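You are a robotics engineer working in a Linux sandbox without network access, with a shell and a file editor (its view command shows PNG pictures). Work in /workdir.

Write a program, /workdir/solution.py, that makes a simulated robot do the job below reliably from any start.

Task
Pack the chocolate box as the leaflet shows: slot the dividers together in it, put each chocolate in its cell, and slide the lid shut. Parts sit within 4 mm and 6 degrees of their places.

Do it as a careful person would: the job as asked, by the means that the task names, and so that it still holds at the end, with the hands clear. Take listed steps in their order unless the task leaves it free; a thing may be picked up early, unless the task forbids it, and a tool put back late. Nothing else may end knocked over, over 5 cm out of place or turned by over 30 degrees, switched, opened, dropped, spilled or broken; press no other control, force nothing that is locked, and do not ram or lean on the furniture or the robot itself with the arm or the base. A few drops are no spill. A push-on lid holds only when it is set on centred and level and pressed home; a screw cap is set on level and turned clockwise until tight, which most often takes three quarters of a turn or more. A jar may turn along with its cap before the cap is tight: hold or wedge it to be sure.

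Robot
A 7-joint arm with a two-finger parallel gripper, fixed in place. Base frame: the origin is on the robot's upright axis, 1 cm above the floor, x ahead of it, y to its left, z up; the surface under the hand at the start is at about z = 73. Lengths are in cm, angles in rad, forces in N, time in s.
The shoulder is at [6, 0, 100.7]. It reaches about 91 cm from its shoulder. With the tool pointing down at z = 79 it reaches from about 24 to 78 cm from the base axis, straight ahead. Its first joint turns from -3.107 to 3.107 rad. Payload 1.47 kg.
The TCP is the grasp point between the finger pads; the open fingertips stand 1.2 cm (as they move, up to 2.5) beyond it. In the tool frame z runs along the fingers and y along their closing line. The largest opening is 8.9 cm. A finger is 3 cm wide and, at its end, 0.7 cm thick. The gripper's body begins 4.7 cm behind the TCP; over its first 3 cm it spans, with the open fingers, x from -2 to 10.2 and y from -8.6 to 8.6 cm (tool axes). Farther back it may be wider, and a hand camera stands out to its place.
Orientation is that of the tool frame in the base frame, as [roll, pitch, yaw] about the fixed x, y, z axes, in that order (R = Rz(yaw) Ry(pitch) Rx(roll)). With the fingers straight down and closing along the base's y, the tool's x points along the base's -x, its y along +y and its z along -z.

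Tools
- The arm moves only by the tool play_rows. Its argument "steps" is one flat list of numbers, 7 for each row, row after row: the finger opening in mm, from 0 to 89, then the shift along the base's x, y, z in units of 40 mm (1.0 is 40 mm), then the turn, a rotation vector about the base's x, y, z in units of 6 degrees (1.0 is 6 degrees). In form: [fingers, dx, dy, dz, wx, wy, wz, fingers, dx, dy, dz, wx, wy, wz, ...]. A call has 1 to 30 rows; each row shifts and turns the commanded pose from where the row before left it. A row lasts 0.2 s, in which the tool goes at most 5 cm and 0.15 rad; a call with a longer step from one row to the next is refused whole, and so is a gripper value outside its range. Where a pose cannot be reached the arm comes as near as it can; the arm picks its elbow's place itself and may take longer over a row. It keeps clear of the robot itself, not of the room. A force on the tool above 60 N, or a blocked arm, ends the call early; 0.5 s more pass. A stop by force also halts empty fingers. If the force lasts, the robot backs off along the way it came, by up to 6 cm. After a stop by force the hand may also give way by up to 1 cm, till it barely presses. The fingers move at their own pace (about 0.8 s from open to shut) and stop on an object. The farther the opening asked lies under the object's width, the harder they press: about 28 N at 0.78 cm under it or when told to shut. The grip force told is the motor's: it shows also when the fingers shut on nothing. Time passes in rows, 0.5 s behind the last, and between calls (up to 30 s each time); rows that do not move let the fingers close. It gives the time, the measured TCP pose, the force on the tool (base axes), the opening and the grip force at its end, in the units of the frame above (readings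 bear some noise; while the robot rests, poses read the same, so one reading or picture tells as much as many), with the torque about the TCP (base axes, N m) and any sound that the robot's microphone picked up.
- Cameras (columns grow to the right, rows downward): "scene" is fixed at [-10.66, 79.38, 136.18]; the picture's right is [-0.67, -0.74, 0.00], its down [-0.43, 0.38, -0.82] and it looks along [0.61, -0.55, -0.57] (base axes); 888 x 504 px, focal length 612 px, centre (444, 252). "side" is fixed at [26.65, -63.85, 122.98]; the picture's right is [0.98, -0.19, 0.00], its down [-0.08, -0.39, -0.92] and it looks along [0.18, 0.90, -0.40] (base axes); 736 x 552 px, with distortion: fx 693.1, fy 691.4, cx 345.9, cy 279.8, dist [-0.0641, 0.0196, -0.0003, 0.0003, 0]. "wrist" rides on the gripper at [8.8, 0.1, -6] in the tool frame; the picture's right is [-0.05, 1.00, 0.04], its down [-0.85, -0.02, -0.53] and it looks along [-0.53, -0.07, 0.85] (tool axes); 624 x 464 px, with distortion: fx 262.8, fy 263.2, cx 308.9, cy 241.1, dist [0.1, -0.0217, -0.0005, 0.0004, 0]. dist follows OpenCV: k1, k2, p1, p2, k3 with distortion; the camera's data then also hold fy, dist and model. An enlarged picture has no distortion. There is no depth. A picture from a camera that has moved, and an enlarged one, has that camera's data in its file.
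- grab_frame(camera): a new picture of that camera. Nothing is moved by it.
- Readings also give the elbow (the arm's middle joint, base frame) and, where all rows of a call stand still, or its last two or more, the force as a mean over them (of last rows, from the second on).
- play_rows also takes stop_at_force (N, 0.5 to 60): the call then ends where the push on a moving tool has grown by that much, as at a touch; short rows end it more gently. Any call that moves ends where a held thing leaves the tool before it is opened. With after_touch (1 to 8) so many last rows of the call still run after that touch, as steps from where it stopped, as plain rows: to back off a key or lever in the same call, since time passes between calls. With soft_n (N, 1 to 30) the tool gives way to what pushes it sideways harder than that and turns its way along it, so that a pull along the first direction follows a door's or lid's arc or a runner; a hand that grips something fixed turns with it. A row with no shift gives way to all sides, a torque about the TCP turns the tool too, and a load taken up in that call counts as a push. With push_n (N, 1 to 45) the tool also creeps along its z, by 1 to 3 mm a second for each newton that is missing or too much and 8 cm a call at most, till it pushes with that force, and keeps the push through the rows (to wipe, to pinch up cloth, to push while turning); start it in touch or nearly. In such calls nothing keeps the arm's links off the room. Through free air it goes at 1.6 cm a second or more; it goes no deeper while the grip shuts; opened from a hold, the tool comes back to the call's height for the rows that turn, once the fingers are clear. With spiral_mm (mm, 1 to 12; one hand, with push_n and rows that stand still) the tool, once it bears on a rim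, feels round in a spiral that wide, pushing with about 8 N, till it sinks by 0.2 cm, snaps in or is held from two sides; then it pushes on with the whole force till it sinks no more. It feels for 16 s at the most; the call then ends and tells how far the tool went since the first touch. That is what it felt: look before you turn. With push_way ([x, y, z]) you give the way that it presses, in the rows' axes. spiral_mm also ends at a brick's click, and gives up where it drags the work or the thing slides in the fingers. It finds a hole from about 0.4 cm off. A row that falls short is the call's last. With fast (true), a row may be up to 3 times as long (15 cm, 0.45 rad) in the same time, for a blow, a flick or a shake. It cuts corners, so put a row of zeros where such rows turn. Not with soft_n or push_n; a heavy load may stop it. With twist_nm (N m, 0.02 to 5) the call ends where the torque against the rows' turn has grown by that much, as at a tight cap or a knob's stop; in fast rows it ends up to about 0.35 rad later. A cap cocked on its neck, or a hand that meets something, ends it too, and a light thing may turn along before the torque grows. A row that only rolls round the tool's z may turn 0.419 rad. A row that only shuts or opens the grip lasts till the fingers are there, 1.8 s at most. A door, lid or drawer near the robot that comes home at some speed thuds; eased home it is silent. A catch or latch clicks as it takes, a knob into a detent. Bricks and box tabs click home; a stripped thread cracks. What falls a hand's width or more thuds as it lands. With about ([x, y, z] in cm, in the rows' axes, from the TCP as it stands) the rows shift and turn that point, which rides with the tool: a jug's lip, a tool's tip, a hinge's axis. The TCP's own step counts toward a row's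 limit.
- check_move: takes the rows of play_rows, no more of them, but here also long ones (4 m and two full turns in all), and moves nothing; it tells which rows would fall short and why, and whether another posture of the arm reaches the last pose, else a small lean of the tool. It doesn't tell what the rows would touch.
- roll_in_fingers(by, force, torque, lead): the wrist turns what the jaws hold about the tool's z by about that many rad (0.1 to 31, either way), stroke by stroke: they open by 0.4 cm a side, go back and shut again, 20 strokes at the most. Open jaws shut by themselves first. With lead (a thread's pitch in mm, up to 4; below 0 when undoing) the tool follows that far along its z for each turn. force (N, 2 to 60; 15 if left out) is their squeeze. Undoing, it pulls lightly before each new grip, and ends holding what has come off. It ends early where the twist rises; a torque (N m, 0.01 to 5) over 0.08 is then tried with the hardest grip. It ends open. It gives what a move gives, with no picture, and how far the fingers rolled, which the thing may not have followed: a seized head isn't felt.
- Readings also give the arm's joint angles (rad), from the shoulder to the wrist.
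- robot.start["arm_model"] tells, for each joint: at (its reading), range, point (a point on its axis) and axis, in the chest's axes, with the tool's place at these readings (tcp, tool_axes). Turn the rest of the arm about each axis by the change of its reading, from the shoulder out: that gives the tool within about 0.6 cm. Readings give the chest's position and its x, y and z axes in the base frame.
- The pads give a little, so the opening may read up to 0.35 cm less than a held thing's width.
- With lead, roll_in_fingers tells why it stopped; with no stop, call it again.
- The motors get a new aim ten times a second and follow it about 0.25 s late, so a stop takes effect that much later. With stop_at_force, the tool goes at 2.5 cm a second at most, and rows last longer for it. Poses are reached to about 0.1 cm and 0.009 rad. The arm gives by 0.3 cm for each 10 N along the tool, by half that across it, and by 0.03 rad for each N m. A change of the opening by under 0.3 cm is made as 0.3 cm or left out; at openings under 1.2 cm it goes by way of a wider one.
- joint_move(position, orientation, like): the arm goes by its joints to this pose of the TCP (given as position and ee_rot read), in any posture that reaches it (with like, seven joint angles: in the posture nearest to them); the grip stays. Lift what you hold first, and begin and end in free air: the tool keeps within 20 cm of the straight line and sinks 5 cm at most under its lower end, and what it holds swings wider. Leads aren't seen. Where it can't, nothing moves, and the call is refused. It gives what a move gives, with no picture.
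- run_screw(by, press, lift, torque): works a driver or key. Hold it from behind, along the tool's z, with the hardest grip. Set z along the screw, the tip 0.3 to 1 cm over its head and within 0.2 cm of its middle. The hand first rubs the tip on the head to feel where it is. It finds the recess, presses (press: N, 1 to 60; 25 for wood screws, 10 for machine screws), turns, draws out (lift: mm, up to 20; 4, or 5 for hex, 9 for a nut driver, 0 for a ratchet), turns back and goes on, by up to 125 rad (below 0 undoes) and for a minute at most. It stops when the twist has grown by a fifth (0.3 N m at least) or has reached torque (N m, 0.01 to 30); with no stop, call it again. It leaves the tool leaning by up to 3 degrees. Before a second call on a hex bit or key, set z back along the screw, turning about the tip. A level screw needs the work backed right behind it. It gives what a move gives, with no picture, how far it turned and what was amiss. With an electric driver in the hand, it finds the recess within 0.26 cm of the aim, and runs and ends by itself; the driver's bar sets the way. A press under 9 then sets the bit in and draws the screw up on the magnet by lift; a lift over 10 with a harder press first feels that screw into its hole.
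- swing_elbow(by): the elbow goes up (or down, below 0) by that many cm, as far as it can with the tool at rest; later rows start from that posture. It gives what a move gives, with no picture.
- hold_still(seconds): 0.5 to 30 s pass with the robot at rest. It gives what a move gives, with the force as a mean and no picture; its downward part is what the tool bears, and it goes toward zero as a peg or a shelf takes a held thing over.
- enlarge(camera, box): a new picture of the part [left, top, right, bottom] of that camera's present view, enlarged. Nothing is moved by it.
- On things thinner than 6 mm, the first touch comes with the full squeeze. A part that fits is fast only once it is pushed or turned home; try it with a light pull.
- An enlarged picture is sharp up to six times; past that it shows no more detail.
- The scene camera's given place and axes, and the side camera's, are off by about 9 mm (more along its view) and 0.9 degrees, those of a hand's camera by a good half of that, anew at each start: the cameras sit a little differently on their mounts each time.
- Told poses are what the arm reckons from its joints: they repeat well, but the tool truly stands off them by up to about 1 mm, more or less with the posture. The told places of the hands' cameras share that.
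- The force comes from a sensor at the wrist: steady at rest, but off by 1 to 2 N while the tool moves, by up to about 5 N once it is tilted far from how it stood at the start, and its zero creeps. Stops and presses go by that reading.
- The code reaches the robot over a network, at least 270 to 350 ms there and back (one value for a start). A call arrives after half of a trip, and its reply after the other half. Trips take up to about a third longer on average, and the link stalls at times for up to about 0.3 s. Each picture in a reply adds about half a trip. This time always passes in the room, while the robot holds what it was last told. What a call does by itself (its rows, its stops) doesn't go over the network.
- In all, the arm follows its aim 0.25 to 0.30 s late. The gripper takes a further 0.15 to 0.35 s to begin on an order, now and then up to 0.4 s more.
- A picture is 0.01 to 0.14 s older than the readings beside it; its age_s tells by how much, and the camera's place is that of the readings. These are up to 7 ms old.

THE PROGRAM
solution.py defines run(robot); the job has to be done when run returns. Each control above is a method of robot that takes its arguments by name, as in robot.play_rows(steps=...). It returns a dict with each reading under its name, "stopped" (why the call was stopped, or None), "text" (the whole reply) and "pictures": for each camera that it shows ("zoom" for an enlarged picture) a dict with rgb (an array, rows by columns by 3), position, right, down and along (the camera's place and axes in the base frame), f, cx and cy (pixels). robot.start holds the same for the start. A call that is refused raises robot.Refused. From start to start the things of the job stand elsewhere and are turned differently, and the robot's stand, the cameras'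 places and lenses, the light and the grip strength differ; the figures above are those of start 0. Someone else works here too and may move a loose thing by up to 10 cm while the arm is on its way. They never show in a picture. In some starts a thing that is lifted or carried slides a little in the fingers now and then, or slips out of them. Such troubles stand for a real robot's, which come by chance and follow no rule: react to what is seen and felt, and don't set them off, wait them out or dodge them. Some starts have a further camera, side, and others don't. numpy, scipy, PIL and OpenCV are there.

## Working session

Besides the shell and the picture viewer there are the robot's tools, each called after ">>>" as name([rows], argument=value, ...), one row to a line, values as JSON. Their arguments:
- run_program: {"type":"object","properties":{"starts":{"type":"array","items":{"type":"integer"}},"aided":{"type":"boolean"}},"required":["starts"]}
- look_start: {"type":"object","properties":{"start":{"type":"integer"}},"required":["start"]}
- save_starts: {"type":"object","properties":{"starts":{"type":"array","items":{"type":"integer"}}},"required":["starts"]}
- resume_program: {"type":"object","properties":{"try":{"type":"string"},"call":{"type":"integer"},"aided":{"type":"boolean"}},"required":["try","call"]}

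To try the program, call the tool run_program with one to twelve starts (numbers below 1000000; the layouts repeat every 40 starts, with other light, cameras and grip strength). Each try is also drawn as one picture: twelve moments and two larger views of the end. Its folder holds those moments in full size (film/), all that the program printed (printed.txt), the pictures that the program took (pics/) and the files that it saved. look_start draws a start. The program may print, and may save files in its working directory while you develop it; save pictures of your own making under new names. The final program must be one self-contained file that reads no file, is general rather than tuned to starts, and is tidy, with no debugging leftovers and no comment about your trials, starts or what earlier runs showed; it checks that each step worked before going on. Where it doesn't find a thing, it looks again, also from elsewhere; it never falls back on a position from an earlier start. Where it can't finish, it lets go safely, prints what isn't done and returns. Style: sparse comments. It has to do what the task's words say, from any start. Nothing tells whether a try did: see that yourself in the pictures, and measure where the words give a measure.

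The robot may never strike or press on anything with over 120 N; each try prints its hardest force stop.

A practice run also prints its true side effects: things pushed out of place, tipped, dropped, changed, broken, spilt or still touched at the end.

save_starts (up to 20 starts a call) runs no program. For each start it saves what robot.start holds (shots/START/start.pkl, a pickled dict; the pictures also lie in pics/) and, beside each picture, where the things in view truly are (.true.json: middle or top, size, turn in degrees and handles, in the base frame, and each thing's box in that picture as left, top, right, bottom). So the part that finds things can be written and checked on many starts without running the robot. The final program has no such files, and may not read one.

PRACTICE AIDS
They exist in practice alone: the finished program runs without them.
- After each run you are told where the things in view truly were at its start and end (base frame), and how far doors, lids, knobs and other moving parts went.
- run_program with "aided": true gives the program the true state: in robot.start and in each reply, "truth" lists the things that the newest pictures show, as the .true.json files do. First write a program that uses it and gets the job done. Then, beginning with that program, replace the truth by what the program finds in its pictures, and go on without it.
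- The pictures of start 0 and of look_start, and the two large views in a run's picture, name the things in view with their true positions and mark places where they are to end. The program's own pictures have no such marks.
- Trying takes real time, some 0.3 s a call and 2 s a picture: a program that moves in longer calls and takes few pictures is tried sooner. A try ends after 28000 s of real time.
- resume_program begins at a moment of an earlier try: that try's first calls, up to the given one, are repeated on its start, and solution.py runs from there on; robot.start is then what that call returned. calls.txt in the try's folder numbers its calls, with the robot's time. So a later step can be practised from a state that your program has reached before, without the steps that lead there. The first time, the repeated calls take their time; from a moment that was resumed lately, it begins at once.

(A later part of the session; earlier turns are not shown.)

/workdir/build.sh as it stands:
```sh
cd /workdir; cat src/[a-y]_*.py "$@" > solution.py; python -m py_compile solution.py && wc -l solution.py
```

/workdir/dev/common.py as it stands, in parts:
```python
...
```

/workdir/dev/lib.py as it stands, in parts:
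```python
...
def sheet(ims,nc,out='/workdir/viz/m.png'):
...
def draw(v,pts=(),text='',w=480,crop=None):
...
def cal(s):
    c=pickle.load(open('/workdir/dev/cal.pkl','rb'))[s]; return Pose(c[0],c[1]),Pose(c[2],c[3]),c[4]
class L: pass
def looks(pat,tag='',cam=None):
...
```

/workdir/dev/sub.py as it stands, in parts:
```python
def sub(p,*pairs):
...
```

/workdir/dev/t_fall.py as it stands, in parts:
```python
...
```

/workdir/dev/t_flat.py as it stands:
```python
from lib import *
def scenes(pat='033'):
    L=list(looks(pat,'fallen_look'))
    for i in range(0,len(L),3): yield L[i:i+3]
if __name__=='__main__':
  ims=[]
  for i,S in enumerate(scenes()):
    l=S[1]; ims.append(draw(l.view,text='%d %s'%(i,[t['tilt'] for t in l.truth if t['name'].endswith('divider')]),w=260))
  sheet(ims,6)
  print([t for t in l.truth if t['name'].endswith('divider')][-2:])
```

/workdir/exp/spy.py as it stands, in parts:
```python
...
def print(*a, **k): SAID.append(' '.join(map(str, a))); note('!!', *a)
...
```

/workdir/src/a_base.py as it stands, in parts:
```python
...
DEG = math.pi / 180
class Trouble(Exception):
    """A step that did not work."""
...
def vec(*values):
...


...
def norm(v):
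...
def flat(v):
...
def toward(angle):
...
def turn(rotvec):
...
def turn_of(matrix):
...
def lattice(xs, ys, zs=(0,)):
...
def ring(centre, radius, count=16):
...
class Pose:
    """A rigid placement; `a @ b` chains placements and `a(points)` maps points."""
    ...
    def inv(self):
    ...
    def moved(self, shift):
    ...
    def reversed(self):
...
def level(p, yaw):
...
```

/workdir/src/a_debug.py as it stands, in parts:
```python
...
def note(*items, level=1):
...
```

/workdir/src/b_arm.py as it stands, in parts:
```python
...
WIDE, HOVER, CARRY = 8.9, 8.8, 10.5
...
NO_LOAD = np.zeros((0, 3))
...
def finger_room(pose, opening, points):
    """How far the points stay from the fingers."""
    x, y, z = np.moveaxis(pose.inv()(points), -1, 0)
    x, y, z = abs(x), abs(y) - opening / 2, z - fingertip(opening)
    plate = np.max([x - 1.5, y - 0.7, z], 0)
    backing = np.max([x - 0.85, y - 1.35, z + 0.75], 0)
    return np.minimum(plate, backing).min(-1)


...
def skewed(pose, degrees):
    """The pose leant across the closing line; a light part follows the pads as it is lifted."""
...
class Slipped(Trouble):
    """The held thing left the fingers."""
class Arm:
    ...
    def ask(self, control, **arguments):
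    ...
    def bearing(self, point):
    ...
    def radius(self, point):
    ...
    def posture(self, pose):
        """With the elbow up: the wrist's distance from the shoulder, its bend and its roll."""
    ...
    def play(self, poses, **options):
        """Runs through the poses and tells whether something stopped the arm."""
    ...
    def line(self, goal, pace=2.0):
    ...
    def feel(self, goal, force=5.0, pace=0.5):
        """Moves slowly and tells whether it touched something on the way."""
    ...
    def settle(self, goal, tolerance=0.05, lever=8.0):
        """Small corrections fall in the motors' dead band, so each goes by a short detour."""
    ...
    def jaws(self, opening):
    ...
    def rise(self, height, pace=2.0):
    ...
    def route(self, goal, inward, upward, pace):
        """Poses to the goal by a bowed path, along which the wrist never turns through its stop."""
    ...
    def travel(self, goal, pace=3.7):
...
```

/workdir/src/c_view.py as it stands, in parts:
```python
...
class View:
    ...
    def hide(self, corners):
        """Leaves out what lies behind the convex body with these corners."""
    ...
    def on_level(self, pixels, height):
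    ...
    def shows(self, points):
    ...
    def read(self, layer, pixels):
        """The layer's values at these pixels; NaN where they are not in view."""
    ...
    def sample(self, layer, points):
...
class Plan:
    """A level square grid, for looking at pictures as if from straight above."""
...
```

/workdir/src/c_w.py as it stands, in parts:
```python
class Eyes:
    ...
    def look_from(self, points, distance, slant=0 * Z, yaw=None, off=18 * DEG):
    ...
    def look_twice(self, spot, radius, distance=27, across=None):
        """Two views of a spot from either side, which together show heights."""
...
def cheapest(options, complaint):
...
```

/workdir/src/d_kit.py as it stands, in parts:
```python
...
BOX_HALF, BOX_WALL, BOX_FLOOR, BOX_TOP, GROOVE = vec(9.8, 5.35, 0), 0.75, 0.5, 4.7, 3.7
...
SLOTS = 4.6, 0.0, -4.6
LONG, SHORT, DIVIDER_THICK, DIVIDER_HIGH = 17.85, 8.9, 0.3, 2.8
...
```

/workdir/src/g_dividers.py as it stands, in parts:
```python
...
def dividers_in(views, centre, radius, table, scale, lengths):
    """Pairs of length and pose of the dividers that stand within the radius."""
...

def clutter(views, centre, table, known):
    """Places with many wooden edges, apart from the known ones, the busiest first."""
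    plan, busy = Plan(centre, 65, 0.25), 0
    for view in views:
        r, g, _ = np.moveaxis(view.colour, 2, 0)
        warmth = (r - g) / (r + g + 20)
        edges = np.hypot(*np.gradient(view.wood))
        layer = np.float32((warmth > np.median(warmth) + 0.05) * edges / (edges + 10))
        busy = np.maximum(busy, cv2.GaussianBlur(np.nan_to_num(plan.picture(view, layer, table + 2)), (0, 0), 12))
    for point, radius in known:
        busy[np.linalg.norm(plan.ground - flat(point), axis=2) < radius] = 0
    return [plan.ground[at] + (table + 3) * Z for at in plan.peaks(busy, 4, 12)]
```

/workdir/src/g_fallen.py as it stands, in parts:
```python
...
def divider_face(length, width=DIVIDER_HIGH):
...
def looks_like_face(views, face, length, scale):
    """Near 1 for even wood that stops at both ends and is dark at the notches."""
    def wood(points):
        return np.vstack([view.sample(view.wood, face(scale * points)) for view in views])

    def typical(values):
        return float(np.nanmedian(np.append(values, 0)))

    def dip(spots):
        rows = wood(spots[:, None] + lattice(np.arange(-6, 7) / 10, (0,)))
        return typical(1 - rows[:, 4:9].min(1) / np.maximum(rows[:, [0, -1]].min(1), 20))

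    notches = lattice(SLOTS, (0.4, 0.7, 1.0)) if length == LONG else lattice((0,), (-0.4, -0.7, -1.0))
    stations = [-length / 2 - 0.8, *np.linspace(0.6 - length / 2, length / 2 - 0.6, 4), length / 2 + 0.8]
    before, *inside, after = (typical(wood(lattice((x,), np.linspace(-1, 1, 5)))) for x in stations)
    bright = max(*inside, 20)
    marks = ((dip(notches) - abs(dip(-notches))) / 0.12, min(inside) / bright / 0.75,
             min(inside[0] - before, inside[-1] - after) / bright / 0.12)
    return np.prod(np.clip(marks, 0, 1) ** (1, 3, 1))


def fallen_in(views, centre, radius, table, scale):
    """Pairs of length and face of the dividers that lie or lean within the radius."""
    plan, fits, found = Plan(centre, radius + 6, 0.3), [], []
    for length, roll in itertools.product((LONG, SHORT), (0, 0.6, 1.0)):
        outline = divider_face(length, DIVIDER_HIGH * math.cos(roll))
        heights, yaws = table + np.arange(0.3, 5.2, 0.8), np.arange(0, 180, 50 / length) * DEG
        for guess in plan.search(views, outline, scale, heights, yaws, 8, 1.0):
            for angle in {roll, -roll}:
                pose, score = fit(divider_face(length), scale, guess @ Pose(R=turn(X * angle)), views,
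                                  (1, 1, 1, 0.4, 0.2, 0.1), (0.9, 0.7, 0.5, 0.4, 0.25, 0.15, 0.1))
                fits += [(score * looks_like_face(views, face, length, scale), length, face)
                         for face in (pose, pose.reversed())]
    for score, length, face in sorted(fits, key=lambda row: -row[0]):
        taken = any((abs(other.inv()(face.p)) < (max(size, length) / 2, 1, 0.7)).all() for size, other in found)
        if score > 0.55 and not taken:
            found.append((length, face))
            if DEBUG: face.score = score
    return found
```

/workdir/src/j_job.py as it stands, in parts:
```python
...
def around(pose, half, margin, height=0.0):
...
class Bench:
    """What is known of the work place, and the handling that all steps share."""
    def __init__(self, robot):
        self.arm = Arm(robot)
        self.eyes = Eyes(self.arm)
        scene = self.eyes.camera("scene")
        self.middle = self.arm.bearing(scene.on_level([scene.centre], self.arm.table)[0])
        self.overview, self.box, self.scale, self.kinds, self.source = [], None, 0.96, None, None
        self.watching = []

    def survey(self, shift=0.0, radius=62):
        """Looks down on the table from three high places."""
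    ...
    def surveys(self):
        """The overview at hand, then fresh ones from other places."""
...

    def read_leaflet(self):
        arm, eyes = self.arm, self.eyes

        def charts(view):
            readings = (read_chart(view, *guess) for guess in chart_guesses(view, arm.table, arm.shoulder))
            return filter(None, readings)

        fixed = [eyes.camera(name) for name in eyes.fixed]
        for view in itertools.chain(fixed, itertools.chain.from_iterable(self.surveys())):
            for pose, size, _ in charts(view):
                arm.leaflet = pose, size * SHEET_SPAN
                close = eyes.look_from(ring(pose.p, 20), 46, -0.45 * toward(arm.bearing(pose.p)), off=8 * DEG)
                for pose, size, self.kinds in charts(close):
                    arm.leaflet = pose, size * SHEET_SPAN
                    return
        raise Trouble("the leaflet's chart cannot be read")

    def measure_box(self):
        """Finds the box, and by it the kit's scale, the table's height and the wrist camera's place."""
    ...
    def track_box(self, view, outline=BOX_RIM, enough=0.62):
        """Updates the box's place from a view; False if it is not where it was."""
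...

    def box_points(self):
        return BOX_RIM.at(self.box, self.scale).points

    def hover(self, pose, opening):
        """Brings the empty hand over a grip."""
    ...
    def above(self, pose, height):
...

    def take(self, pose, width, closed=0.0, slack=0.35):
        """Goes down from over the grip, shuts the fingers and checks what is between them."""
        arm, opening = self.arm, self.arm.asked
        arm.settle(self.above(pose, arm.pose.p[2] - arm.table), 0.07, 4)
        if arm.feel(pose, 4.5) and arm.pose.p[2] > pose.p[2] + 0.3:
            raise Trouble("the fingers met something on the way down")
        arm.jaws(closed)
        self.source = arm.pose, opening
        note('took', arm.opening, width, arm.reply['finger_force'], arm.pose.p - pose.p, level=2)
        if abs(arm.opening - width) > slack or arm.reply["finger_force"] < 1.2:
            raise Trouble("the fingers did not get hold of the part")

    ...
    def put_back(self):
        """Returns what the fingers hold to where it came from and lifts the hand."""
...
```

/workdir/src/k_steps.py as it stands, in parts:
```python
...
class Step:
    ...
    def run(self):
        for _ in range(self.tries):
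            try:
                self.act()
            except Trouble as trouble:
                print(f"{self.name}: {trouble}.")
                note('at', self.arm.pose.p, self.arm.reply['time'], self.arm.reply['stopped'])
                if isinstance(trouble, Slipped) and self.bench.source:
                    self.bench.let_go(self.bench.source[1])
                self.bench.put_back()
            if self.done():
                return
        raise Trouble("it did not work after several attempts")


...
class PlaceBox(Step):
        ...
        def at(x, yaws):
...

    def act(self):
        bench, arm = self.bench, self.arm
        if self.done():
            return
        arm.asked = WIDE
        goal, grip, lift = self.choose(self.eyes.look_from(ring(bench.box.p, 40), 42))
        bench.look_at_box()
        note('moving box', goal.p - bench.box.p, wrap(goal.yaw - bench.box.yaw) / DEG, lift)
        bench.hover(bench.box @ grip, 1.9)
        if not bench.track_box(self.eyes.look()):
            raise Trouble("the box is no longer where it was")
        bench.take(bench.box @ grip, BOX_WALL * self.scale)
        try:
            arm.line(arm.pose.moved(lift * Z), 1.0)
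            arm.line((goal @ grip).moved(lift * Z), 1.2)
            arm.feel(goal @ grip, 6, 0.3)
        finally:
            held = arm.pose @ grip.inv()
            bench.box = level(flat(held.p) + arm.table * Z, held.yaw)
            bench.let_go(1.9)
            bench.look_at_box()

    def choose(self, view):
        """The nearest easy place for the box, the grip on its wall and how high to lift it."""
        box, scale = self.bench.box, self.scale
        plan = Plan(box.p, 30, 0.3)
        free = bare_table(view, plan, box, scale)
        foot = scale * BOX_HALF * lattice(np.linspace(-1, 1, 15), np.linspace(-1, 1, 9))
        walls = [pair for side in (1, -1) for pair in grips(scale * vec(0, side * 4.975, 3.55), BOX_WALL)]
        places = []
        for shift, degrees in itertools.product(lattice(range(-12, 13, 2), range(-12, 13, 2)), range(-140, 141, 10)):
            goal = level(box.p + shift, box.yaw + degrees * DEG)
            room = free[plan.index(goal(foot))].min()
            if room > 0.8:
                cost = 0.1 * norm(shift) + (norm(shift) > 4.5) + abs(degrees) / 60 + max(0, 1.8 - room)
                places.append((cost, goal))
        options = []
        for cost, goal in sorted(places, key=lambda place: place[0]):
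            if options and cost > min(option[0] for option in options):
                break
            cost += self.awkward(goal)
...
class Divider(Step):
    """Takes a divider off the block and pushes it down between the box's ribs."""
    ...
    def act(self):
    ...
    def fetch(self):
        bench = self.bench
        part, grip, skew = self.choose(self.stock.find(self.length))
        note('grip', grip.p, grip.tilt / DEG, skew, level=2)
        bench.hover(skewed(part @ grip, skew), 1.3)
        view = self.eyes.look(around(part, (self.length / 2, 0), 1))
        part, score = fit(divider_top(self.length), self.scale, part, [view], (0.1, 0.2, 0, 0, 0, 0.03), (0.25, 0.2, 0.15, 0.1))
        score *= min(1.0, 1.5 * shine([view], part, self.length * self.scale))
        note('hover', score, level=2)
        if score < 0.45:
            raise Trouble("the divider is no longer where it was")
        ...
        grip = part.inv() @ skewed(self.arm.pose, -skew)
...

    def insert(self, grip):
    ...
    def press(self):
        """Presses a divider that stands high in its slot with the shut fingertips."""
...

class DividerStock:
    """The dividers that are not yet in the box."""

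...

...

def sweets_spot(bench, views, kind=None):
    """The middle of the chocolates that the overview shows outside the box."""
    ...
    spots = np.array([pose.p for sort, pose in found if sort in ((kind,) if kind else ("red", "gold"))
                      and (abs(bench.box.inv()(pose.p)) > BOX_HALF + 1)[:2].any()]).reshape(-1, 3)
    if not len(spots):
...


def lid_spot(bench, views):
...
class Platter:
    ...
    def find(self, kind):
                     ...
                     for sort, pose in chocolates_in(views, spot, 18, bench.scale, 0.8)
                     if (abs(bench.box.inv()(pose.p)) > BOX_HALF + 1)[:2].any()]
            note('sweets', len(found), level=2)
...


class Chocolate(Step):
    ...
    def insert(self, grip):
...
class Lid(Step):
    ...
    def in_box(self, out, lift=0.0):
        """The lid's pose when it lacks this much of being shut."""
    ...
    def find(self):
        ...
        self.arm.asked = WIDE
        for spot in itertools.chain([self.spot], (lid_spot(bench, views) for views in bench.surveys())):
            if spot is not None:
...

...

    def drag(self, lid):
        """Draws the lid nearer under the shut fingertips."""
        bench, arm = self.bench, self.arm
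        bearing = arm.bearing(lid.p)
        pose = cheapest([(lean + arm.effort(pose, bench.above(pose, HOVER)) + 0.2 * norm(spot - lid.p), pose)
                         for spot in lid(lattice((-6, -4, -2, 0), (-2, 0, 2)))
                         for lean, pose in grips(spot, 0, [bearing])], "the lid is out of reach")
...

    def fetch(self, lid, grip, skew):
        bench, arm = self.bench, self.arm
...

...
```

View /workdir/viz/m.png

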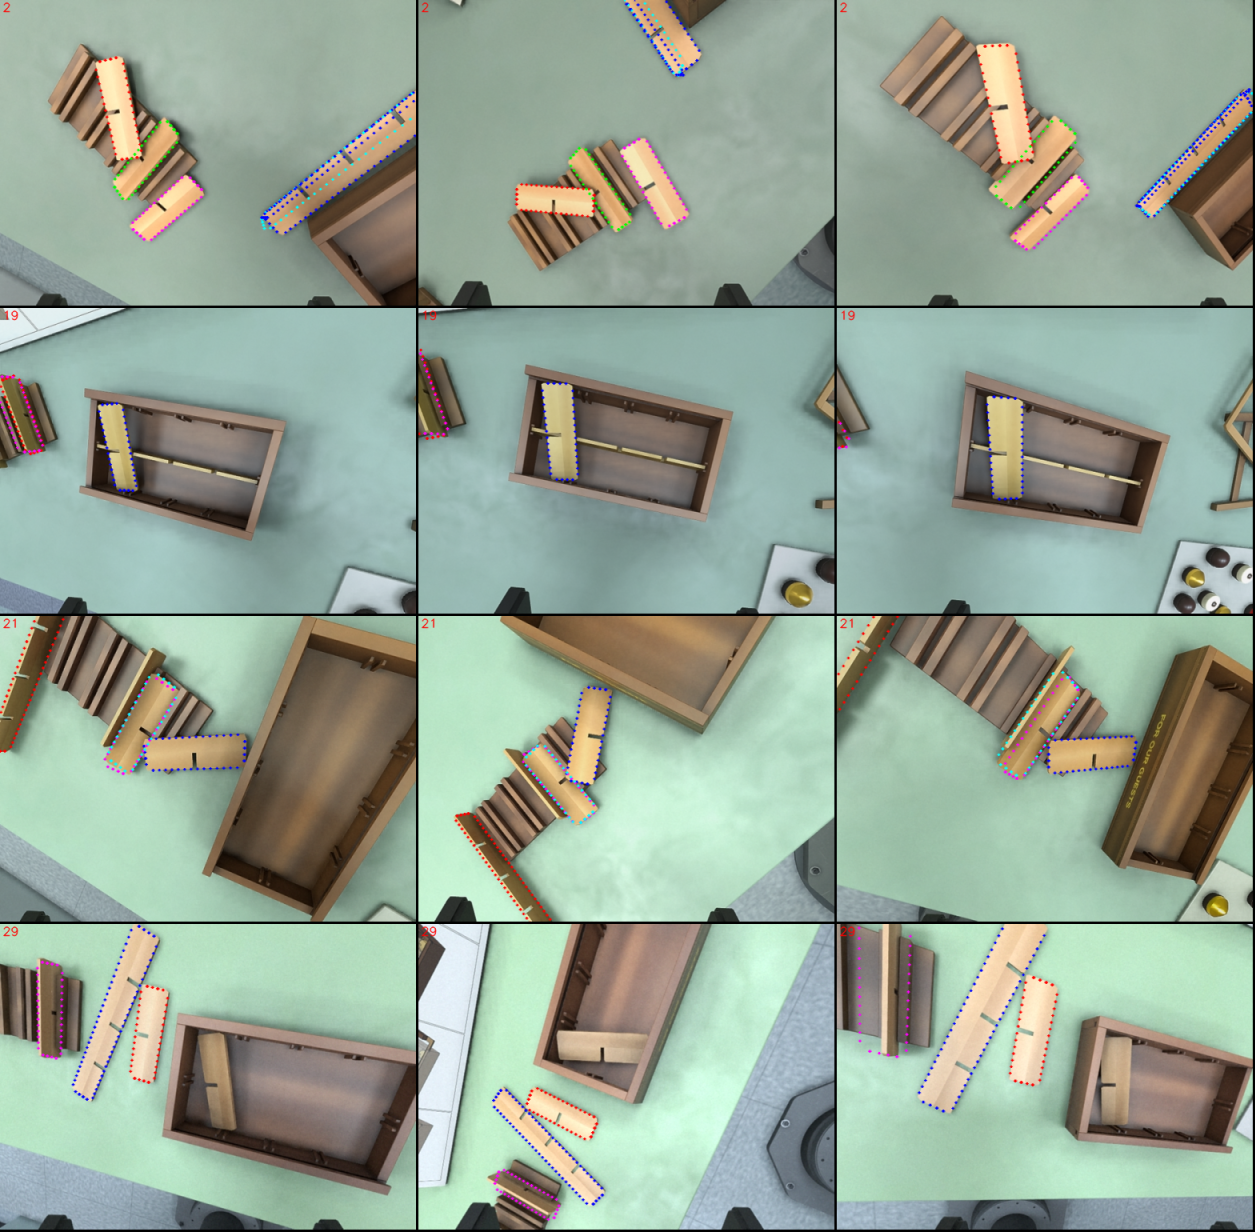

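```bash
cd /workdir && python - <<'E'
import sys; sys.path.insert(0,'dev')
from sub import sub
sub('src/g_fallen.py',
 '''    marks = ((dip(notches) - abs(dip(-notches))) / 0.12, min(inside) / bright / 0.75,
             min(inside[0] - before, inside[-1] - after) / bright / 0.12)
    return np.prod(np.clip(marks, 0, 1) ** (1, 3, 1))
''','''    marks = ((dip(notches) - abs(dip(-notches))) / 0.12, min(inside) / bright / 0.65,
             0.6 + min(inside[0] - before, inside[-1] - after) / bright / 0.3,
             np.mean([view.shows(face.p) for view in views]))
    return np.prod(np.clip(marks, 0, 1) ** (1, 3, 1, 1))
''',
 '(max(size, length) / 2, 1, 0.7)','(max(size, length) / 2, 1.2, 2.2)')
sub('src/b_arm.py',
 'backing = np.max([x - 0.85, y - 1.35, z + 0.75], 0)','backing = np.max([x - 0.85, y - 1.35 + np.minimum(z + 3.3, 0), z + 0.75], 0)')
sub('src/j_job.py',
 '        self.watching = []\n','        self.watching, self.lost = [], None\n',
 '''    def read_leaflet(self):''','''    def places(self, usual):
        """Where to look first for a part: where one slipped out, then where its like were."""
        if self.lost is not None:
            yield self.lost
            self.lost = None
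        if usual is not None:
            yield usual

    def read_leaflet(self):''',
 ('    def take(self, pose','        arm.jaws(closed)\n'),
 '''    def take(self, pose, width, closed=0.0, slack=0.35, short=0.3):
        """Goes down from over the grip, shuts the fingers and checks what is between them."""
        arm, opening = self.arm, self.arm.asked
        arm.settle(self.above(pose, arm.pose.p[2] - arm.table), 0.07, 4)
        if arm.feel(pose, 4.5) and arm.pose.p[2] > pose.p[2] + short:
            raise Trouble("the fingers met something on the way down")
''')
E
cat dev/sub.py; sed -n '/def take/,/def let_go/p' src/j_job.py; cd dev; python t_fall.py | grep -E 'MISS|FALSE|s0:[1-9][0-9]' | cut -c1-170
```

```text
def sub(p,*pairs):
    p='/workdir/'+p; s=open(p).read()
    for a,b in zip(pairs[::2],pairs[1::2]):
        if isinstance(a,tuple):
            i=s.index(a[0]); j=s.index(a[1],i+1) if a[1] else len(s); s=s[:i]+b+s[j:]
        else:
            assert s.count(a)==1,(s.count(a),a); s=s.replace(a,b)
    open(p,'w').write(s)
    def take(self, pose, width, closed=0.0, slack=0.35, short=0.3):
        """Goes down from over the grip, shuts the fingers and checks what is between them."""
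        arm, opening = self.arm, self.arm.asked
        arm.settle(self.above(pose, arm.pose.p[2] - arm.table), 0.07, 4)
        if arm.feel(pose, 4.5) and arm.pose.p[2] > pose.p[2] + short:
            raise Trouble("the fingers met something on the way down")
        arm.jaws(closed)
        self.source = arm.pose, opening
        note('took', arm.opening, width, arm.reply['finger_force'], arm.pose.p - pose.p, level=2)
        if abs(arm.opening - width) > slack or arm.reply["finger_force"] < 1.2:
            raise Trouble("the fingers did not get hold of the part")

    def let_go(self, opening):
1 7s MISS l90(3) | s105:103 s0.82 e[-0.1 -0.   0. ]
2 7s MISS l90(2) | s90:92 s0.94 e[-0.1 -0.   0.1] | s64:69 s0.66 e[ 0.1 -0.2  0.3] | s105:101 s0.81 e[ 0.1 -0.   0.1] | FALSE 9 s0.66
13 7s MISS l25(3) | s58:57 s0.67 e[ 0.1 -0.2 -0.1]
14 7s MISS l24(2) | s58:59 s0.72 e[ 0.3 -0.1  0.2]
16 7s MISS l22(2) | s57:59 s0.75 e[ 0.1 -0.1 -0.1] | s90:89 s0.82 e[-0.   0.1  0.1]
22 7s l0:6 s0.84 e[-0.1  0.2 -0. ] | s82:82 s0.91 e[-0.   0.1  0. ] | MISS s64(3) | MISS s64(3)
23 7s l86:84 s0.96 e[-0.  -0.   0.1] | s82:82 s0.87 e[-0.1  0.1  0. ] | MISS s64(3) | MISS s64(3)
28 7s MISS l90(1) | MISS s65(3)
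29 7s l90:91 s0.94 e[-0.1  0.1  0.1] | s90:91 s0.92 e[-0.1  0.   0.1] | MISS s65(3) | s0:86 s0.61 e[-0.4  0.4 -0.6]
30 7s l90:90 s0.96 e[-0.1  0.1  0.1] | s90:88 s0.83 e[-0.   0.1  0. ] | MISS s65(3)
31 7s l90:90 s0.91 e[0. 0. 0.] | MISS s64(3)
34 7s MISS l90(2) | MISS s64(1) | s8:5 s0.70 e[-0.1  0.3  0. ] | s90:90 s0.84 e[-0.1  0.   0.1]
```

```bash
cd /workdir && python - <<'E'
import sys; sys.path.insert(0,'dev')
from sub import sub
sub('src/g_fallen.py',
 '''    def typical(values):
        return float(np.nanmedian(np.append(values, 0)))
''','''    def typical(values, rank=50):
        return float(np.nanpercentile(np.append(values, 0), rank))
''','np.linspace(-1, 1, 5)))) for x','np.linspace(-1, 1, 5))), 78) for x',
 '''        taken = any((abs(other.inv()(face.p)) < (max(size, length) / 2, 1.2, 2.2)).all() for size, other in found)
''','''        taken = any((abs(other.inv()(face.p)) < (max(size, length) / 2, 1.1, 2.2 if size == length else 0.7)).all()
                    for size, other in found)
''')
E
cd dev; python t_fall.py 1 2 13 16 19 21 22 28 29 30 31| cut -c1-170
```

```text
1 7s MISS l90(3) | s105:103 s0.82 e[-0.1 -0.   0. ]
2 7s l90:92 s0.65 e[-0.1 -0.1 -0. ] | s90:92 s0.81 e[-0.1 -0.   0.1] | s64:69 s0.66 e[ 0.1 -0.2  0.3] | s105:101 s0.81 e[ 0.1 -0.   0.1]
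13 7s l25:31 s0.62 e[-0.2  0.   0.3] | s58:57 s0.67 e[ 0.1 -0.2 -0.1]
16 7s MISS l22(2) | s57:59 s0.75 e[ 0.1 -0.1 -0.1] | s90:89 s0.82 e[-0.   0.1  0.1]
19 7s s87:88 s0.85 e[0.  0.1 0.2]
21 7s l0:5 s0.85 e[-0.1  0.2  0.1] | s82:81 s0.92 e[-0.1  0.   0.1] | s64:50 s0.70 e[-0.  -0.1  0.6]
22 7s l0:6 s0.84 e[-0.1  0.2 -0. ] | s82:82 s0.91 e[-0.   0.1  0. ] | MISS s64(3) | MISS s64(3)
28 7s MISS l90(1) | MISS s65(3)
29 7s l90:91 s0.94 e[-0.1  0.1  0.1] | s90:91 s0.92 e[-0.1  0.   0.1] | MISS s65(3) | s0:86 s0.61 e[-0.4  0.4 -0.6]
30 7s l90:90 s0.96 e[-0.1  0.1  0.1] | s90:88 s0.83 e[-0.   0.1  0. ] | MISS s65(3)
31 7s l90:90 s0.91 e[0. 0. 0.] | MISS s64(3)
```

```bash
cd /workdir/dev && cat > /tmp/t.py <<'E'
import sys; sys.path.insert(0,'/workdir/dev')
from t_flat import *
import lib
S=list(scenes())[28]; l=S[0]; V=[s.view for s in S]
t=[t for t in l.truth if t['tilt']==65][0]
src=open('/workdir/src/g_fallen.py').read().replace('    return np.prod(','    if length==SHORT and norm(face.p-T)<.6: print(face.p-T,np.round(marks,2),np.round([before,*inside,after]))\n    return np.prod(')
g=dict(vars(lib),T=vec(*t['centre'])); exec(src,g)
g['fallen_in'](V,l.view.on_level([l.view.size/2],l.table+1.5)[0],18,l.table,l.scale)
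E
python /tmp/t.py | head
```

```text
[0.016 0.116 0.101] [-5.73  1.25  0.67  1.  ] [ 60. 139. 161. 172. 159. 155.]
[0.016 0.116 0.101] [5.68 1.25 0.67 1.  ] [155. 159. 172. 161. 139.  60.]
[0.013 0.121 0.093] [-5.73  1.25  0.68  1.  ] [ 60. 139. 161. 172. 159. 155.]
[0.013 0.121 0.093] [5.68 1.25 0.68 1.  ] [155. 159. 172. 161. 139.  60.]
[0.017 0.116 0.104] [-5.73  1.25  0.67  1.  ] [ 60. 139. 161. 172. 159. 155.]
[0.017 0.116 0.104] [5.68 1.25 0.67 1.  ] [155. 159. 172. 161. 139.  60.]
```

```bash
cd /workdir && python - <<'E'
import sys; sys.path.insert(0,'dev')
from sub import sub
sub('src/g_fallen.py','0.6 + min(inside[0] - before, inside[-1] - after) / bright / 0.3','0.8 + min(inside[0] - before, inside[-1] - after) / bright / 0.6')
sub('src/g_dividers.py',
 '''def clutter(views''','''def wooden(view):
    r, g, _ = np.moveaxis(view.colour, 2, 0)
    warmth = (r - g) / (r + g + 20)
    return np.float32(warmth > np.median(warmth) + 0.05)


def woodwork(views, centre, table):
    """Points at the heights of the divider block at which no view shows the bare table."""
    plan = Plan(centre, 20, 0.3)
    points = np.vstack([plan.ground + (table + height) * Z for height in (0.6, 1.2)])
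    return points[np.fmin.reduce([view.sample(wooden(view), points) for view in views]) > 0.5]


def clutter(views''',
 '''        r, g, _ = np.moveaxis(view.colour, 2, 0)
        warmth = (r - g) / (r + g + 20)
        edges''','''        edges''',
 'np.float32((warmth > np.median(warmth) + 0.05) * edges / (edges + 10))','wooden(view) * edges / (edges + 10)')
sub('src/j_job.py',
 '''    def let_go(self, opening):''','''    def drag(self, spots, shift):
        """Draws a flat part along under the shut fingertips, set on one of the spots."""
        arm = self.arm
        yaws = arm.bearing(spots[0]) + np.arange(-2, 2) * 45 * DEG
        poses = [(lean + 0.2 * norm(spot - spots[0]), pose) for spot in spots for lean, pose in grips(spot, 0, yaws)]
        pose = cheapest([(cost + arm.effort(pose, self.above(pose, HOVER)) + 0.1 * abs(arm.posture(pose)[2]), pose)
                         for cost, pose in poses if finger_room(pose, 0, self.box_points()) > 0.1],
                        "the part is out of reach")
        self.hover(pose, 0)
        arm.feel(pose.moved(-1.5 * Z), 3)
        arm.play(arm.steps(arm.pose, arm.pose.moved(shift), 0.5), push_n=4, push_way=[0, 0, -1])
        note('dragged', shift, arm.reply['force'], arm.reply['stopped'])

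    def let_go(self, opening):''')
sub('src/k_steps.py',
 '''                    self.bench.let_go(self.bench.source[1])
''','''                    self.bench.lost = flat(self.arm.pose.p) + (self.arm.table + 1.5) * Z
                    self.bench.let_go(self.bench.source[1])
''',
 ('    def drag(self, lid):','    def fetch(self, lid'),'''    def drag(self, lid):
        shift = -12 * toward(self.arm.bearing(lid.p))
        self.bench.drag(lid(lattice((0, -2, -4, -6), (0, -2, 2))), shift)
        self.spot = lid.p + shift

''',
 'itertools.chain([self.spot], (lid_spot','itertools.chain(bench.places(self.spot), (lid_spot',
 ('''    def act(self):
        if self.in_slot is None:''','''        note('grip', grip.p'''),'''    def act(self):
        if self.in_slot is not None:
            return self.press()
        stock = self.stock
        stock.find(self.length)
        try:
            fallen = [face for length, face in stock.fallen if length == self.length]
            options = self.options(stock.standing)
            if fallen and (self.bench.in_box(fallen[0].p) or not options):
                grip = Fallen(self, max(fallen, key=lambda face: face.p[2])).fetch()
            else:
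                grip = self.fetch(*cheapest(options, "no divider can be gripped"))
            self.insert(grip)
        except Trouble:
            stock.across = None
            raise

    def seats(self, grip):
        seat = self.bench.box @ self.seat
        return [(self.arm.effort(pose @ grip, self.bench.above(pose @ grip, CARRY)), pose)
                for pose in (seat, seat.reversed())]

    def grips(self, depths):
        """The grips on the faces with which the divider can be put in its slot, with their costs."""
        spots = (2.3, -2.3, 0, 6.7, -6.7) if self.length == LONG else (2.2, -2.2, 0)
        for x, depth in itertools.product(spots, depths):
            for lean, grip in grips(vec(x * self.scale, 0, -depth), DIVIDER_THICK):
                cost = min(cost for cost, _ in self.seats(grip))
                if math.isfinite(cost):
                    yield cost + lean + (depth < 1) + 0.4 * abs(abs(x) - 2.2) + 0.7 * (x * grip.x[0] > 0), grip

    def options(self, standing):
        options = []
        for part in (pose for length, pose in standing if length == self.length):
            obstacles = self.stock.obstacles(part)
            for cost, grip in self.grips((1.1, 0.6)):
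                for skew in (0, 4, -4, 8, -8, 12, -12):
                    pose = skewed(part @ grip, skew)
                    effort = self.arm.effort(pose, self.bench.above(pose, HOVER))
                    room = finger_room(pose, 1.3, obstacles)
                    if math.isfinite(effort) and room > 0.05:
                        options.append((cost + effort + abs(skew) / 2 + 8 * max(0, 0.35 - room), (part, grip, skew)))
                        break
        return options

    def fetch(self, part, grip, skew):
        bench = self.bench
''',
 ('class DividerStock:','def sweets_spot('),'''class Fallen:
    """Gets a fallen divider between the pads; one that lies flat is first laid on the box's wall."""

    def __init__(self, step, face):
        self.step, self.bench, self.arm, self.face = step, step.bench, step.arm, face
        self.width, self.half = step.scale * DIVIDER_HIGH, step.scale * step.length / 2
        self.stood = Pose(vec(0, self.width, -DIVIDER_THICK) / 2, turn(-X * 90 * DEG))
        self.obstacles = np.vstack([step.stock.obstacles(face), step.stock.block])
        self.holds = list(step.grips([1.2]))

    def fetch(self):
        options = self.scoops(self.face, self.obstacles) if self.face.y[2] > 0.6 else []
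        if not options:
            options = self.scoops(self.lay_on_wall(), None)
        grip, pose, opening = cheapest(options, "the divider is out of reach")
        arm, start = self.arm, pose.moved(-1.7 * pose.z)
        self.bench.hover(start, opening)
        if arm.feel(start, 4.5) or arm.feel(pose, 4.5, 0.3):
            raise Trouble("the fingers met something on the way down")
        arm.jaws(0)
        note('scoop', arm.opening, arm.reply['force'], arm.pose.p - pose.p, pose.tilt / DEG)
        arm.line(arm.pose.moved(2.5 * Z - 0.8 * pose.z), 0.3)
        self.bench.source = pose, opening
        arm.rise(CARRY, 1.0)
        note('scooped', arm.opening)
        if abs(arm.opening - DIVIDER_THICK) > 0.17:
            raise Trouble("the fingers did not get hold of the part")
        return grip.moved(0.3 * (opening - 1.3) * Z)

    def scoops(self, face, obstacles):
        """Grips on the faces in which the fingers come in aslant and the divider turns to follow them."""
        options = []
        for (cost, grip), skew in itertools.product(self.holds, range(-40, 41, 10)):
            pose, opening = skewed(face @ self.stood @ grip, skew), 1.3 + abs(skew) / 45
            if pose.z[2] < -0.6 and (obstacles is None or finger_room(pose, opening, obstacles) > 0):
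                cost += abs(skew) / 10 + self.arm.effort(pose.moved(2 * Z), self.bench.above(pose, CARRY))
                options.append((cost, (grip, pose, opening)))
        return [option for option in options if math.isfinite(option[0])]

    def edge_grips(self):
        """Grips across the divider's height, with the fingertips as level as the pads allow."""
        options = []
        for x in np.arange(0.6 - self.half, self.half - 0.5, 0.7):
            for lean, grip in grips(vec(x, 0, -0.6), self.width):
                skew = np.clip(math.asin((self.face @ grip).y[2]) / DEG, -15, 15)
                pose = skewed(self.face @ grip, skew).moved(-abs(skew) / 40 * Z)
                room = finger_room(pose.moved(0.3 * Z), self.width + 0.7, self.obstacles)
                cost = self.arm.effort(pose, self.bench.above(pose, HOVER)) + 12 * abs(pose.x[2]) + 0.3 * (lean + abs(x))
                if room > 0 and cost < 20:
                    options.append((cost + 6 * max(0, 0.6 - room), (pose, skew)))
        return options

    def rest(self, grip):
        """The place on a wall of the box, with the top edge jutting out, that is easiest to work at."""
        options, box = [], self.bench.box
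        walls = [(x, side * 5.05, (1 - side) * math.pi / 2) for x in (0, -4, 4) for side in (1, -1)]
        for x, y, yaw in walls + [(-9.5, 0, math.pi / 2)]:
            rest = level(self.step.scale * vec(x, y, BOX_TOP + DIVIDER_THICK), yaw)
            room = np.linalg.norm(flat(self.obstacles - (box @ rest)(9 * Y)), axis=1).min()
            cost = min((cost for cost, _ in self.scoops(box @ rest, None)), default=math.inf)
            options.append((cost + self.arm.effort(box @ rest @ grip) + max(0, 6 - room) + abs(x) / 20, rest))
        return cheapest(options, "there is no place to take a new grip")

    def lay_on_wall(self):
        bench, arm = self.bench, self.arm
        options = self.edge_grips()
        if not options:
            self.free()
            raise Trouble("the divider had to be drawn clear")
        pose, skew = cheapest(options, "")
        bench.hover(pose, self.width + 0.7)
        bench.take(pose, self.width, self.width - 0.6, short=0.5 + abs(skew) / 40 + 1.5 * abs(pose.x[2]))
        grip = self.face.inv() @ skewed(arm.pose, -skew)
        grip = grip.moved(-grip.p[1] * Y)
        rest = self.rest(grip)
        note('rest', rest.p, grip.p, skew)
        arm.rise(CARRY, 1.0)
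        arm.travel(bench.above(bench.box @ rest @ grip, CARRY), 3.0)
        if not bench.track_box(bench.eyes.look()):
            raise Trouble("the box is no longer where it was")
        goal = bench.box @ rest @ grip
        arm.settle(bench.above(goal, HOVER), 0.06, self.half)
        arm.feel(goal.moved(-0.1 * Z), 3, 0.3)
        note('laid', arm.pose.p - goal.p, arm.reply['force'], arm.opening)
        bench.let_go(self.width + 0.7)
        bench.lost = (bench.box @ rest).p
        return bench.box @ rest

    def free(self):
        """Draws the divider to where most room is round it; one that lies aslant can only go lengthwise."""
        face, turns = self.face, range(0, 360, 180 if abs(self.face.y[2]) > 0.25 else 45)
        spots = face(lattice(vec(0, -0.5, 0.5) * self.half, (0,)))

        def room(shift):
            return np.linalg.norm(flat(self.obstacles - (spots + shift)[:, None]), axis=2).min(1).sum()

        self.bench.drag(spots, max((4.5 * toward(face.yaw + angle * DEG) for angle in turns), key=room))


class DividerStock:
    """The dividers that are not yet in their slots."""

    def __init__(self, bench):
        self.bench, self.spot, self.across = bench, None, None
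        self.standing, self.fallen, self.block = [], [], NO_LOAD

    def spots(self):
        bench = self.bench
        yield from bench.places(self.spot)
        for views in bench.surveys():
            known = [(bench.box.p, 13)] + [(spot, 13) for spot in (lid_spot(bench, views), sweets_spot(bench, views))
                                           if spot is not None]
            yield from clutter(views, bench.box.p, bench.arm.table, known)[:2]

    def find(self, length):
        bench = self.bench
        bench.arm.asked = WIDE
        for spot in self.spots():
            if bench.arm.radius(spot) < 92 and self.look(spot, length):
                if spot is not bench.lost:
                    self.spot = np.mean([pose.p for _, pose in self.standing + self.fallen], 0)
                self.across = self.standing[0][1].y if self.standing and not self.fallen else None
                return
        raise Trouble("no such divider is to be seen")

    def look(self, spot, length):
        """Tells whether there is such a divider; fallen ones are looked for once anything is amiss."""
        bench, table = self.bench, self.bench.arm.table
        across = toward(bench.arm.bearing(spot) + 0.9) if self.across is None else self.across
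        views = bench.eyes.look_twice(spot, 14, across=across)
        if self.across is None:
            views.append(bench.eyes.look_from(ring(spot, 14), 27, 0.3 * np.cross(across, Z)))
        found = dividers_in(views, spot, 16, table, bench.scale, [length, SHORT, SHORT, SHORT])
        self.standing, self.fallen = [pair for pair in found if not bench.in_box(pair[1].p)], []
        if length not in dict(self.standing) or self.across is None and self.spot is not None:
            self.fallen = [pair for pair in fallen_in(views, spot, 16, table, bench.scale) if pair[1].y[2] < 0.92]
            self.block = woodwork(views, spot, table)
            self.standing = [(size, pose) for size, pose in self.standing
                             if all((abs(face.inv()(pose.p)) > (span / 2, 1.9, 0.8)).any() for span, face in self.fallen)]
        note('dividers', len(self.standing), [(n, f.p, f.y[2], f.x[2]) for n, f in self.fallen], level=2)
        return length in dict(self.standing + self.fallen)

    def obstacles(self, wanted):
        """Points on the box and on the other dividers."""
        outlines = [shape(length).at(pose, self.bench.scale)
                    for shape, found in ((divider_top, self.standing), (divider_face, self.fallen))
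                    for length, pose in found if pose is not wanted]
        return np.vstack([outline.points for outline in outlines] + [self.bench.box_points()])


''',
 '''and (abs(bench.box.inv()(pose.p)) > BOX_HALF + 1)[:2].any()]).reshape(-1, 3)''','''and not bench.in_box(pose.p, 1)]).reshape(-1, 3)''',
 '''if (abs(bench.box.inv()(pose.p)) > BOX_HALF + 1)[:2].any()]''','''if not bench.in_box(pose.p, 1)]''')
sub('src/j_job.py','''    def box_points(self):''','''    def in_box(self, point, margin=0.0):
        return (abs(self.box.inv()(point)) < BOX_HALF + margin)[:2].all()

    def box_points(self):''')
E
cat > exp/drop2.py <<'E'


def lose(bench, step, grip, share):
    arm = bench.arm
    seat = cheapest(step.seats(grip), "")
    path = arm.route(bench.above(seat @ grip, CARRY), 0, 0, 3.0)
    n = int(share * len(path))
    rows, before = [], arm.pose
    for i, pose in enumerate(([arm.pose] * 2 + path)[:n + 4]):
        rows += [0 if i < n else 13, *(pose.p - before.p) / 4, *turn_of(pose.R @ before.R.T) / (6 * DEG)]
        before = pose
    arm.ask("play_rows", steps=[float(v) for v in rows[:210]])
    raise Slipped('lost on purpose')


def run(robot):
    bench = Bench(robot)
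    rng = np.random.default_rng(int(robot.start['pictures']['scene']['rgb'].sum()))
    bench.survey(); bench.read_leaflet(); bench.measure_box()
    stock = DividerStock(bench)
    steps = [Divider(bench, stock, LONG, 0.0)] + [Divider(bench, stock, SHORT, x) for x in SLOTS]
    insert = Divider.insert
    def once(self, grip):
        if not hasattr(self, 'once'):
            self.once = 1
            lose(bench, self, grip, 0.15 + rng.random() * 0.5)
        insert(self, grip)
    Divider.insert = once
    try:
        for step in steps:
            step.tries = 5
            step.run()
        print('ALL IN')
    except Trouble as t: print('FAILED', step.name, t)
    bench.put_back()
E
bash build.sh exp/drop2.py exp/spy.py
```

```text
2150 solution.py
```

>>> run_program(starts=[12,6], aided=true)

```text
start 12: the program ran to its end; ended at 224 s after 92 calls; force stops 0; side effects: none; picture: runs/034_start12/film.png
truly, at the start (base frame, cm): chocolate box middle [25.8, 52.6, 76.0], turned -154.0 degrees; long divider middle [3.8, 73.1, 75.7], turned 84.0 degrees; short divider middle [8.9, 70.7, 75.7], turned -90.0 degrees; short divider middle [10.9, 70.5, 75.7], turned -86.0 degrees; short divider middle [16.3, 70.7, 75.7], turned -90.0 degrees; dark chocolate truffle middle [38.8, 32.3, 75.6], turned 152.0 degrees; gold foil praline middle [33.7, 41.0, 75.7], turned -23.0 degrees; white chocolate praline middle [34.6, 35.3, 75.3], turned 32.0 degrees; red foil praline middle [40.8, 39.0, 75.4], turned -176.0 degrees; white chocolate praline middle [39.6, 26.7, 75.3], turned 139.0 degrees; red foil praline middle [44.8, 26.7, 75.4], turned -55.0 degrees; dark chocolate truffle middle [38.4, 43.7, 75.6], turned -70.0 degrees;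 gold foil praline middle [43.2, 31.6, 75.7], turned 31.0 degrees; sliding lid middle [56.3, 41.8, 75.8], turned -54.0 degrees; chocolate platter middle [40.0, 33.9, 74.0], turned -60.0 degrees; lid rest middle [58.1, 38.0, 74.3], turned -81.0 degrees
truly, at the end (base frame, cm): chocolate box middle [25.9, 52.6, 76.0], turned -154.0 degrees; long divider middle [9.8, 61.8, 75.0], turned 96.0 degrees; short divider middle [11.2, 64.4, 75.7], turned -84.0 degrees; short divider middle [13.3, 64.4, 75.3], turned -86.0 degrees; short divider middle [18.4, 65.1, 75.7], turned -84.0 degrees; dark chocolate truffle middle [38.8, 32.3, 75.6], turned 152.0 degrees; gold foil praline middle [33.7, 41.0, 75.7], turned -23.0 degrees; white chocolate praline middle [34.6, 35.3, 75.3], turned 32.0 degrees; red foil praline middle [40.8, 39.0, 75.4], turned -176.0 degrees; white chocolate praline middle [39.6, 26.7, 75.3], turned 139.0 degrees; red foil praline middle [44.8, 26.7, 75.4], turned -55.0 degrees; dark chocolate truffle middle [38.4, 43.7, 75.6], turned -70.0 degrees; gold foil praline middle [43.2, 31.6, 75.7], turned 31.0 degrees; sliding lid middle [56.3, 41.8, 75.8], turned -54.0 degrees; divider block middle [12.9, 64.5, 74.5], turned 6.0 degrees; chocolate platter middle [40.0, 33.9, 74.0], turned -60.0 degrees
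5 troubles; FAILED The long divider it did not work after several attempts

start 6: the program ran to its end; ended at 266 s after 99 calls; force stops 0; side effects: none; picture: runs/034_start6/film.png
truly, at the start (base frame, cm): chocolate box middle [55.9, 27.8, 77.3], turned -60.0 degrees; long divider middle [45.0, 59.7, 77.0], turned 24.0 degrees; short divider middle [43.4, 57.0, 77.0], turned -152.0 degrees; short divider middle [45.2, 53.7, 77.0], turned -152.0 degrees; short divider middle [46.9, 50.4, 77.0], turned -152.0 degrees; dark chocolate truffle middle [64.3, 9.9, 76.9], turned 101.0 degrees; gold foil praline middle [70.6, 6.5, 77.0], turned 114.0 degrees; white chocolate praline middle [71.7, 12.6, 76.6], turned -16.0 degrees; red foil praline middle [67.6, -6.8, 76.7], turned -136.0 degrees; white chocolate praline middle [66.3, 5.1, 76.6], turned 100.0 degrees; red foil praline middle [74.1, -2.5, 76.7], turned -87.0 degrees; dark chocolate truffle middle [65.7, 0.8, 76.9], turned -53.0 degrees; gold foil praline middle [73.3, 2.6, 77.0], turned -45.0 degrees; sliding lid middle [85.0, 13.0, 77.3], turned 96.0 degrees; chocolate platter middle [69.4, 3.6, 75.3], turned -77.0 degrees
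truly, at the end (base frame, cm): chocolate box middle [55.9, 27.8, 77.3], turned -60.0 degrees; long divider middle [55.0, 43.7, 75.1], turned -11.0 degrees; short divider middle [42.5, 59.2, 77.0], turned -150.0 degrees; short divider middle [44.4, 56.0, 77.0], turned -150.0 degrees; short divider middle [46.2, 52.7, 77.0], turned -150.0 degrees; dark chocolate truffle middle [64.3, 9.9, 76.9], turned 101.0 degrees; gold foil praline middle [70.6, 6.5, 77.0], turned 114.0 degrees; white chocolate praline middle [71.7, 12.6, 76.6], turned -16.0 degrees; red foil praline middle [67.6, -6.8, 76.7], turned -136.0 degrees; white chocolate praline middle [66.3, 5.1, 76.6], turned 100.0 degrees; red foil praline middle [74.1, -2.5, 76.7], turned -87.0 degrees; dark chocolate truffle middle [65.7, 0.8, 76.9], turned -53.0 degrees; gold foil praline middle [73.3, 2.6, 77.0], turned -45.0 degrees; sliding lid middle [85.0, 13.0, 77.3], turned 96.0 degrees; chocolate box leaflet middle [74.0, 50.2, 87.8], turned -57.0 degrees; chocolate platter middle [69.4, 3.6, 75.3], turned -77.0 degrees
5 troubles; FAILED The long divider it did not work after several attempts
```

```bash
cd /workdir && for s in 12 6; do grep -v -E ' box |The long divider 0' runs/034_start$s/notes.txt | tail -n +4 | cut -c1-170; echo; done; cat dev/t_calls.py
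```

```text
#30 dividers 4 []
#30 grip [-2.64 0.000 1.30] 10.00 0
#32 hover 0.91
#37 took 0.28 0.29 25.20 [-0.04 -0.018 0.010]
#39 !! The long divider: lost on purpose.
#39 at [12.35 61.97 84.24] 83.70 None
#48 dividers 2 [[17.85 [7.35 68.38 75.16] 0.42 0.003] [8.90 [11.23 70.65 75.47] -0.010 -0.04]]
#51 dragged [-0.006 -4.50 0.000] [1.10 -0.40 3.60] None
#51 !! The long divider: the divider had to be drawn clear.
#51 at [7.41 63.94 77.50] 116.00 None
#60 dividers 2 [[17.85 [7.83 67.80 75.14] 0.42 -0.004] [8.90 [11.69 70.07 75.55] -0.02 -0.03]]
#63 dragged [0.04 -4.50 0.000] [0.60 -0.60 3.50] None
#63 !! The long divider: the divider had to be drawn clear.
#63 at [7.89 63.38 77.50] 149.60 None
#73 dividers 2 [[17.85 [8.28 67.23 75.13] 0.43 0.001] [8.90 [12.09 69.58 75.57] -0.03 -0.03]]
#76 dragged [0.17 -4.50 0.000] [0.20 0.20 3.70] None
#76 !! The long divider: the divider had to be drawn clear.
#76 at [8.50 62.78 77.54] 184.20 None
#85 dividers 2 [[8.90 [12.62 68.29 75.59] -0.020 -0.03] [17.85 [8.86 65.85 75.24] 0.43 -0.006]]
#88 dragged [0.26 -4.49 0.000] [0.10 0.60 3.80] None
#88 !! The long divider: the divider had to be drawn clear.
#88 at [9.14 61.40 77.62] 217.40 None
#92 !! FAILED The long divider it did not work after several attempts

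#26 recalibration 0.96 19.23 [55.85 27.91 74.98] [-0.09 -0.19 0.21]
#33 dividers 4 []
#33 grip [-2.47 0.000 1.83] 5.00 0
#35 hover 0.94
#37 took 0.29 0.29 24.20 [0.05 -0.05 0.015]
#39 !! The long divider: lost on purpose.
#39 at [51.77 36.67 85.49] 90.80 None
#48 dividers 1 [[17.85 [56.11 44.65 75.27] -0.02 0.002]]
#51 dragged [-0.32 4.49 0.000] [-0.20 -1.50 4.80] None
#51 !! The long divider: the divider had to be drawn clear.
#51 at [55.78 49.12 77.70] 126.90 None
#60 dividers 1 [[8.90 [51.14 48.91 75.27] 0.02 0.012] [8.90 [46.11 52.90 76.91] 0.03 0.009] [8.90 [55.60 48.17 75.29] 0.02 0.002]]
#66 dividers 3 [[17.85 [55.55 48.19 75.37] 0.016 -0.005]]
#69 dragged [-0.72 -4.44 0.000] [0.60 0.70 3.20] None
#69 !! The long divider: the divider had to be drawn clear.
#69 at [54.90 43.68 77.84] 182.40 None
#79 dividers 3 [[17.85 [54.84 43.83 75.25] 0.02 -0.001]]
#82 dragged [0.74 4.44 0.000] [-0.10 -0.90 4.60] None
#82 !! The long divider: the divider had to be drawn clear.
#82 at [55.61 48.29 77.71] 220.90 None
#92 dividers 3 [[17.85 [55.62 48.22 75.36] 0.019 -0.011]]
#95 dragged [-0.73 -4.44 0.000] [0.20 0.40 3.50] None
#95 !! The long divider: the divider had to be drawn clear.
#95 at [55.00 43.74 77.83] 258.50 None
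#99 !! FAILED The long divider it did not work after several attempts

from lib import *
C=pickle.load(open('/workdir/runs/%s/calls.pkl'%sys.argv[1],'rb'))
pos=None
for i,c in enumerate(C):
    pos=c.get('position',pos)
    if not int(sys.argv[2])<=i+1<=int(sys.argv[3]): continue
    t=[(x['name'][:9],x['centre'],x['yaw'],x['tilt']) for x in c.get('truth',[]) if any(k in x['name'] for k in sys.argv[4:]) and norm(np.array(x['centre'])-pos)<14] if c['name'] in('enlarge','grab_frame') else ''
    if 'position' in c: print(i+1,c['name'][:5],c.get('time'),c['position'],c.get('opening'),c.get('finger_force'),c.get('force'),c['args'].get('steps',[0])[0].__round__(1),c.get('stopped') or '')
    else: print(i+1,c['name'][:5],t)
```

```bash
cd /workdir && python - <<'E'
import sys; sys.path.insert(0,'dev')
from sub import sub
sub('src/k_steps.py',
 '''            self.block = woodwork(views, spot, table)
''','''            for view, (span, face) in itertools.product(views, self.fallen):
                view.hide(around(face, bench.scale * vec(span, DIVIDER_HIGH) / 2, 0.35, -0.1))
            self.block = woodwork(views, spot, table)
''')
sub('src/g_fallen.py','key=lambda row: -row[0]):','key=lambda row: -row[0] - row[1] / 30):')
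E
cat > dev/t_fall2.py <<'E'
from lib import *
run,call=sys.argv[1],int(sys.argv[2])
S=[l for l in looks(run,'DividerStock.look') if l.call<=call][-3:]; l=S[0]; V=[s.view for s in S]
c=l.view.on_level([l.view.size/2],l.table+1.5)[0]
F=fallen_in(V,c,16,l.table,l.scale)
for view,(span,face) in itertools.product(V,F): view.hide(around(face,l.scale*vec(span,2.8)/2,.35,-.1))
B=woodwork(V,c,l.table); B=B[B[:,2]>l.table+1]
print([(v.pose.p-c).round() for v in V],[(t['name'][:5],t['centre'],t['tilt']) for t in l.truth if 'divider' in t['name']])
sheet([draw(v,[B[::2]]+[divider_face(n).at(f,l.scale).points for n,f in F],'',500) for v in V],3)
E
cd dev; python t_fall2.py 034_start12 48; cd ..; bash build.sh exp/drop2.py exp/spy.py
```

```text
[array([ 3., -5., 26.]), array([-8.,  5., 26.]), array([ 3.,  6., 26.])] [('long ', [7.4, 68.4, 75.0], 64), ('short', [9.1, 70.7, 75.7], 8), ('short', [11.2, 70.6, 75.3], 90), ('short', [16.3, 70.7, 75.7], 0), ('divid', [10.8, 70.7, 74.5], 0)]
2152 solution.py
```

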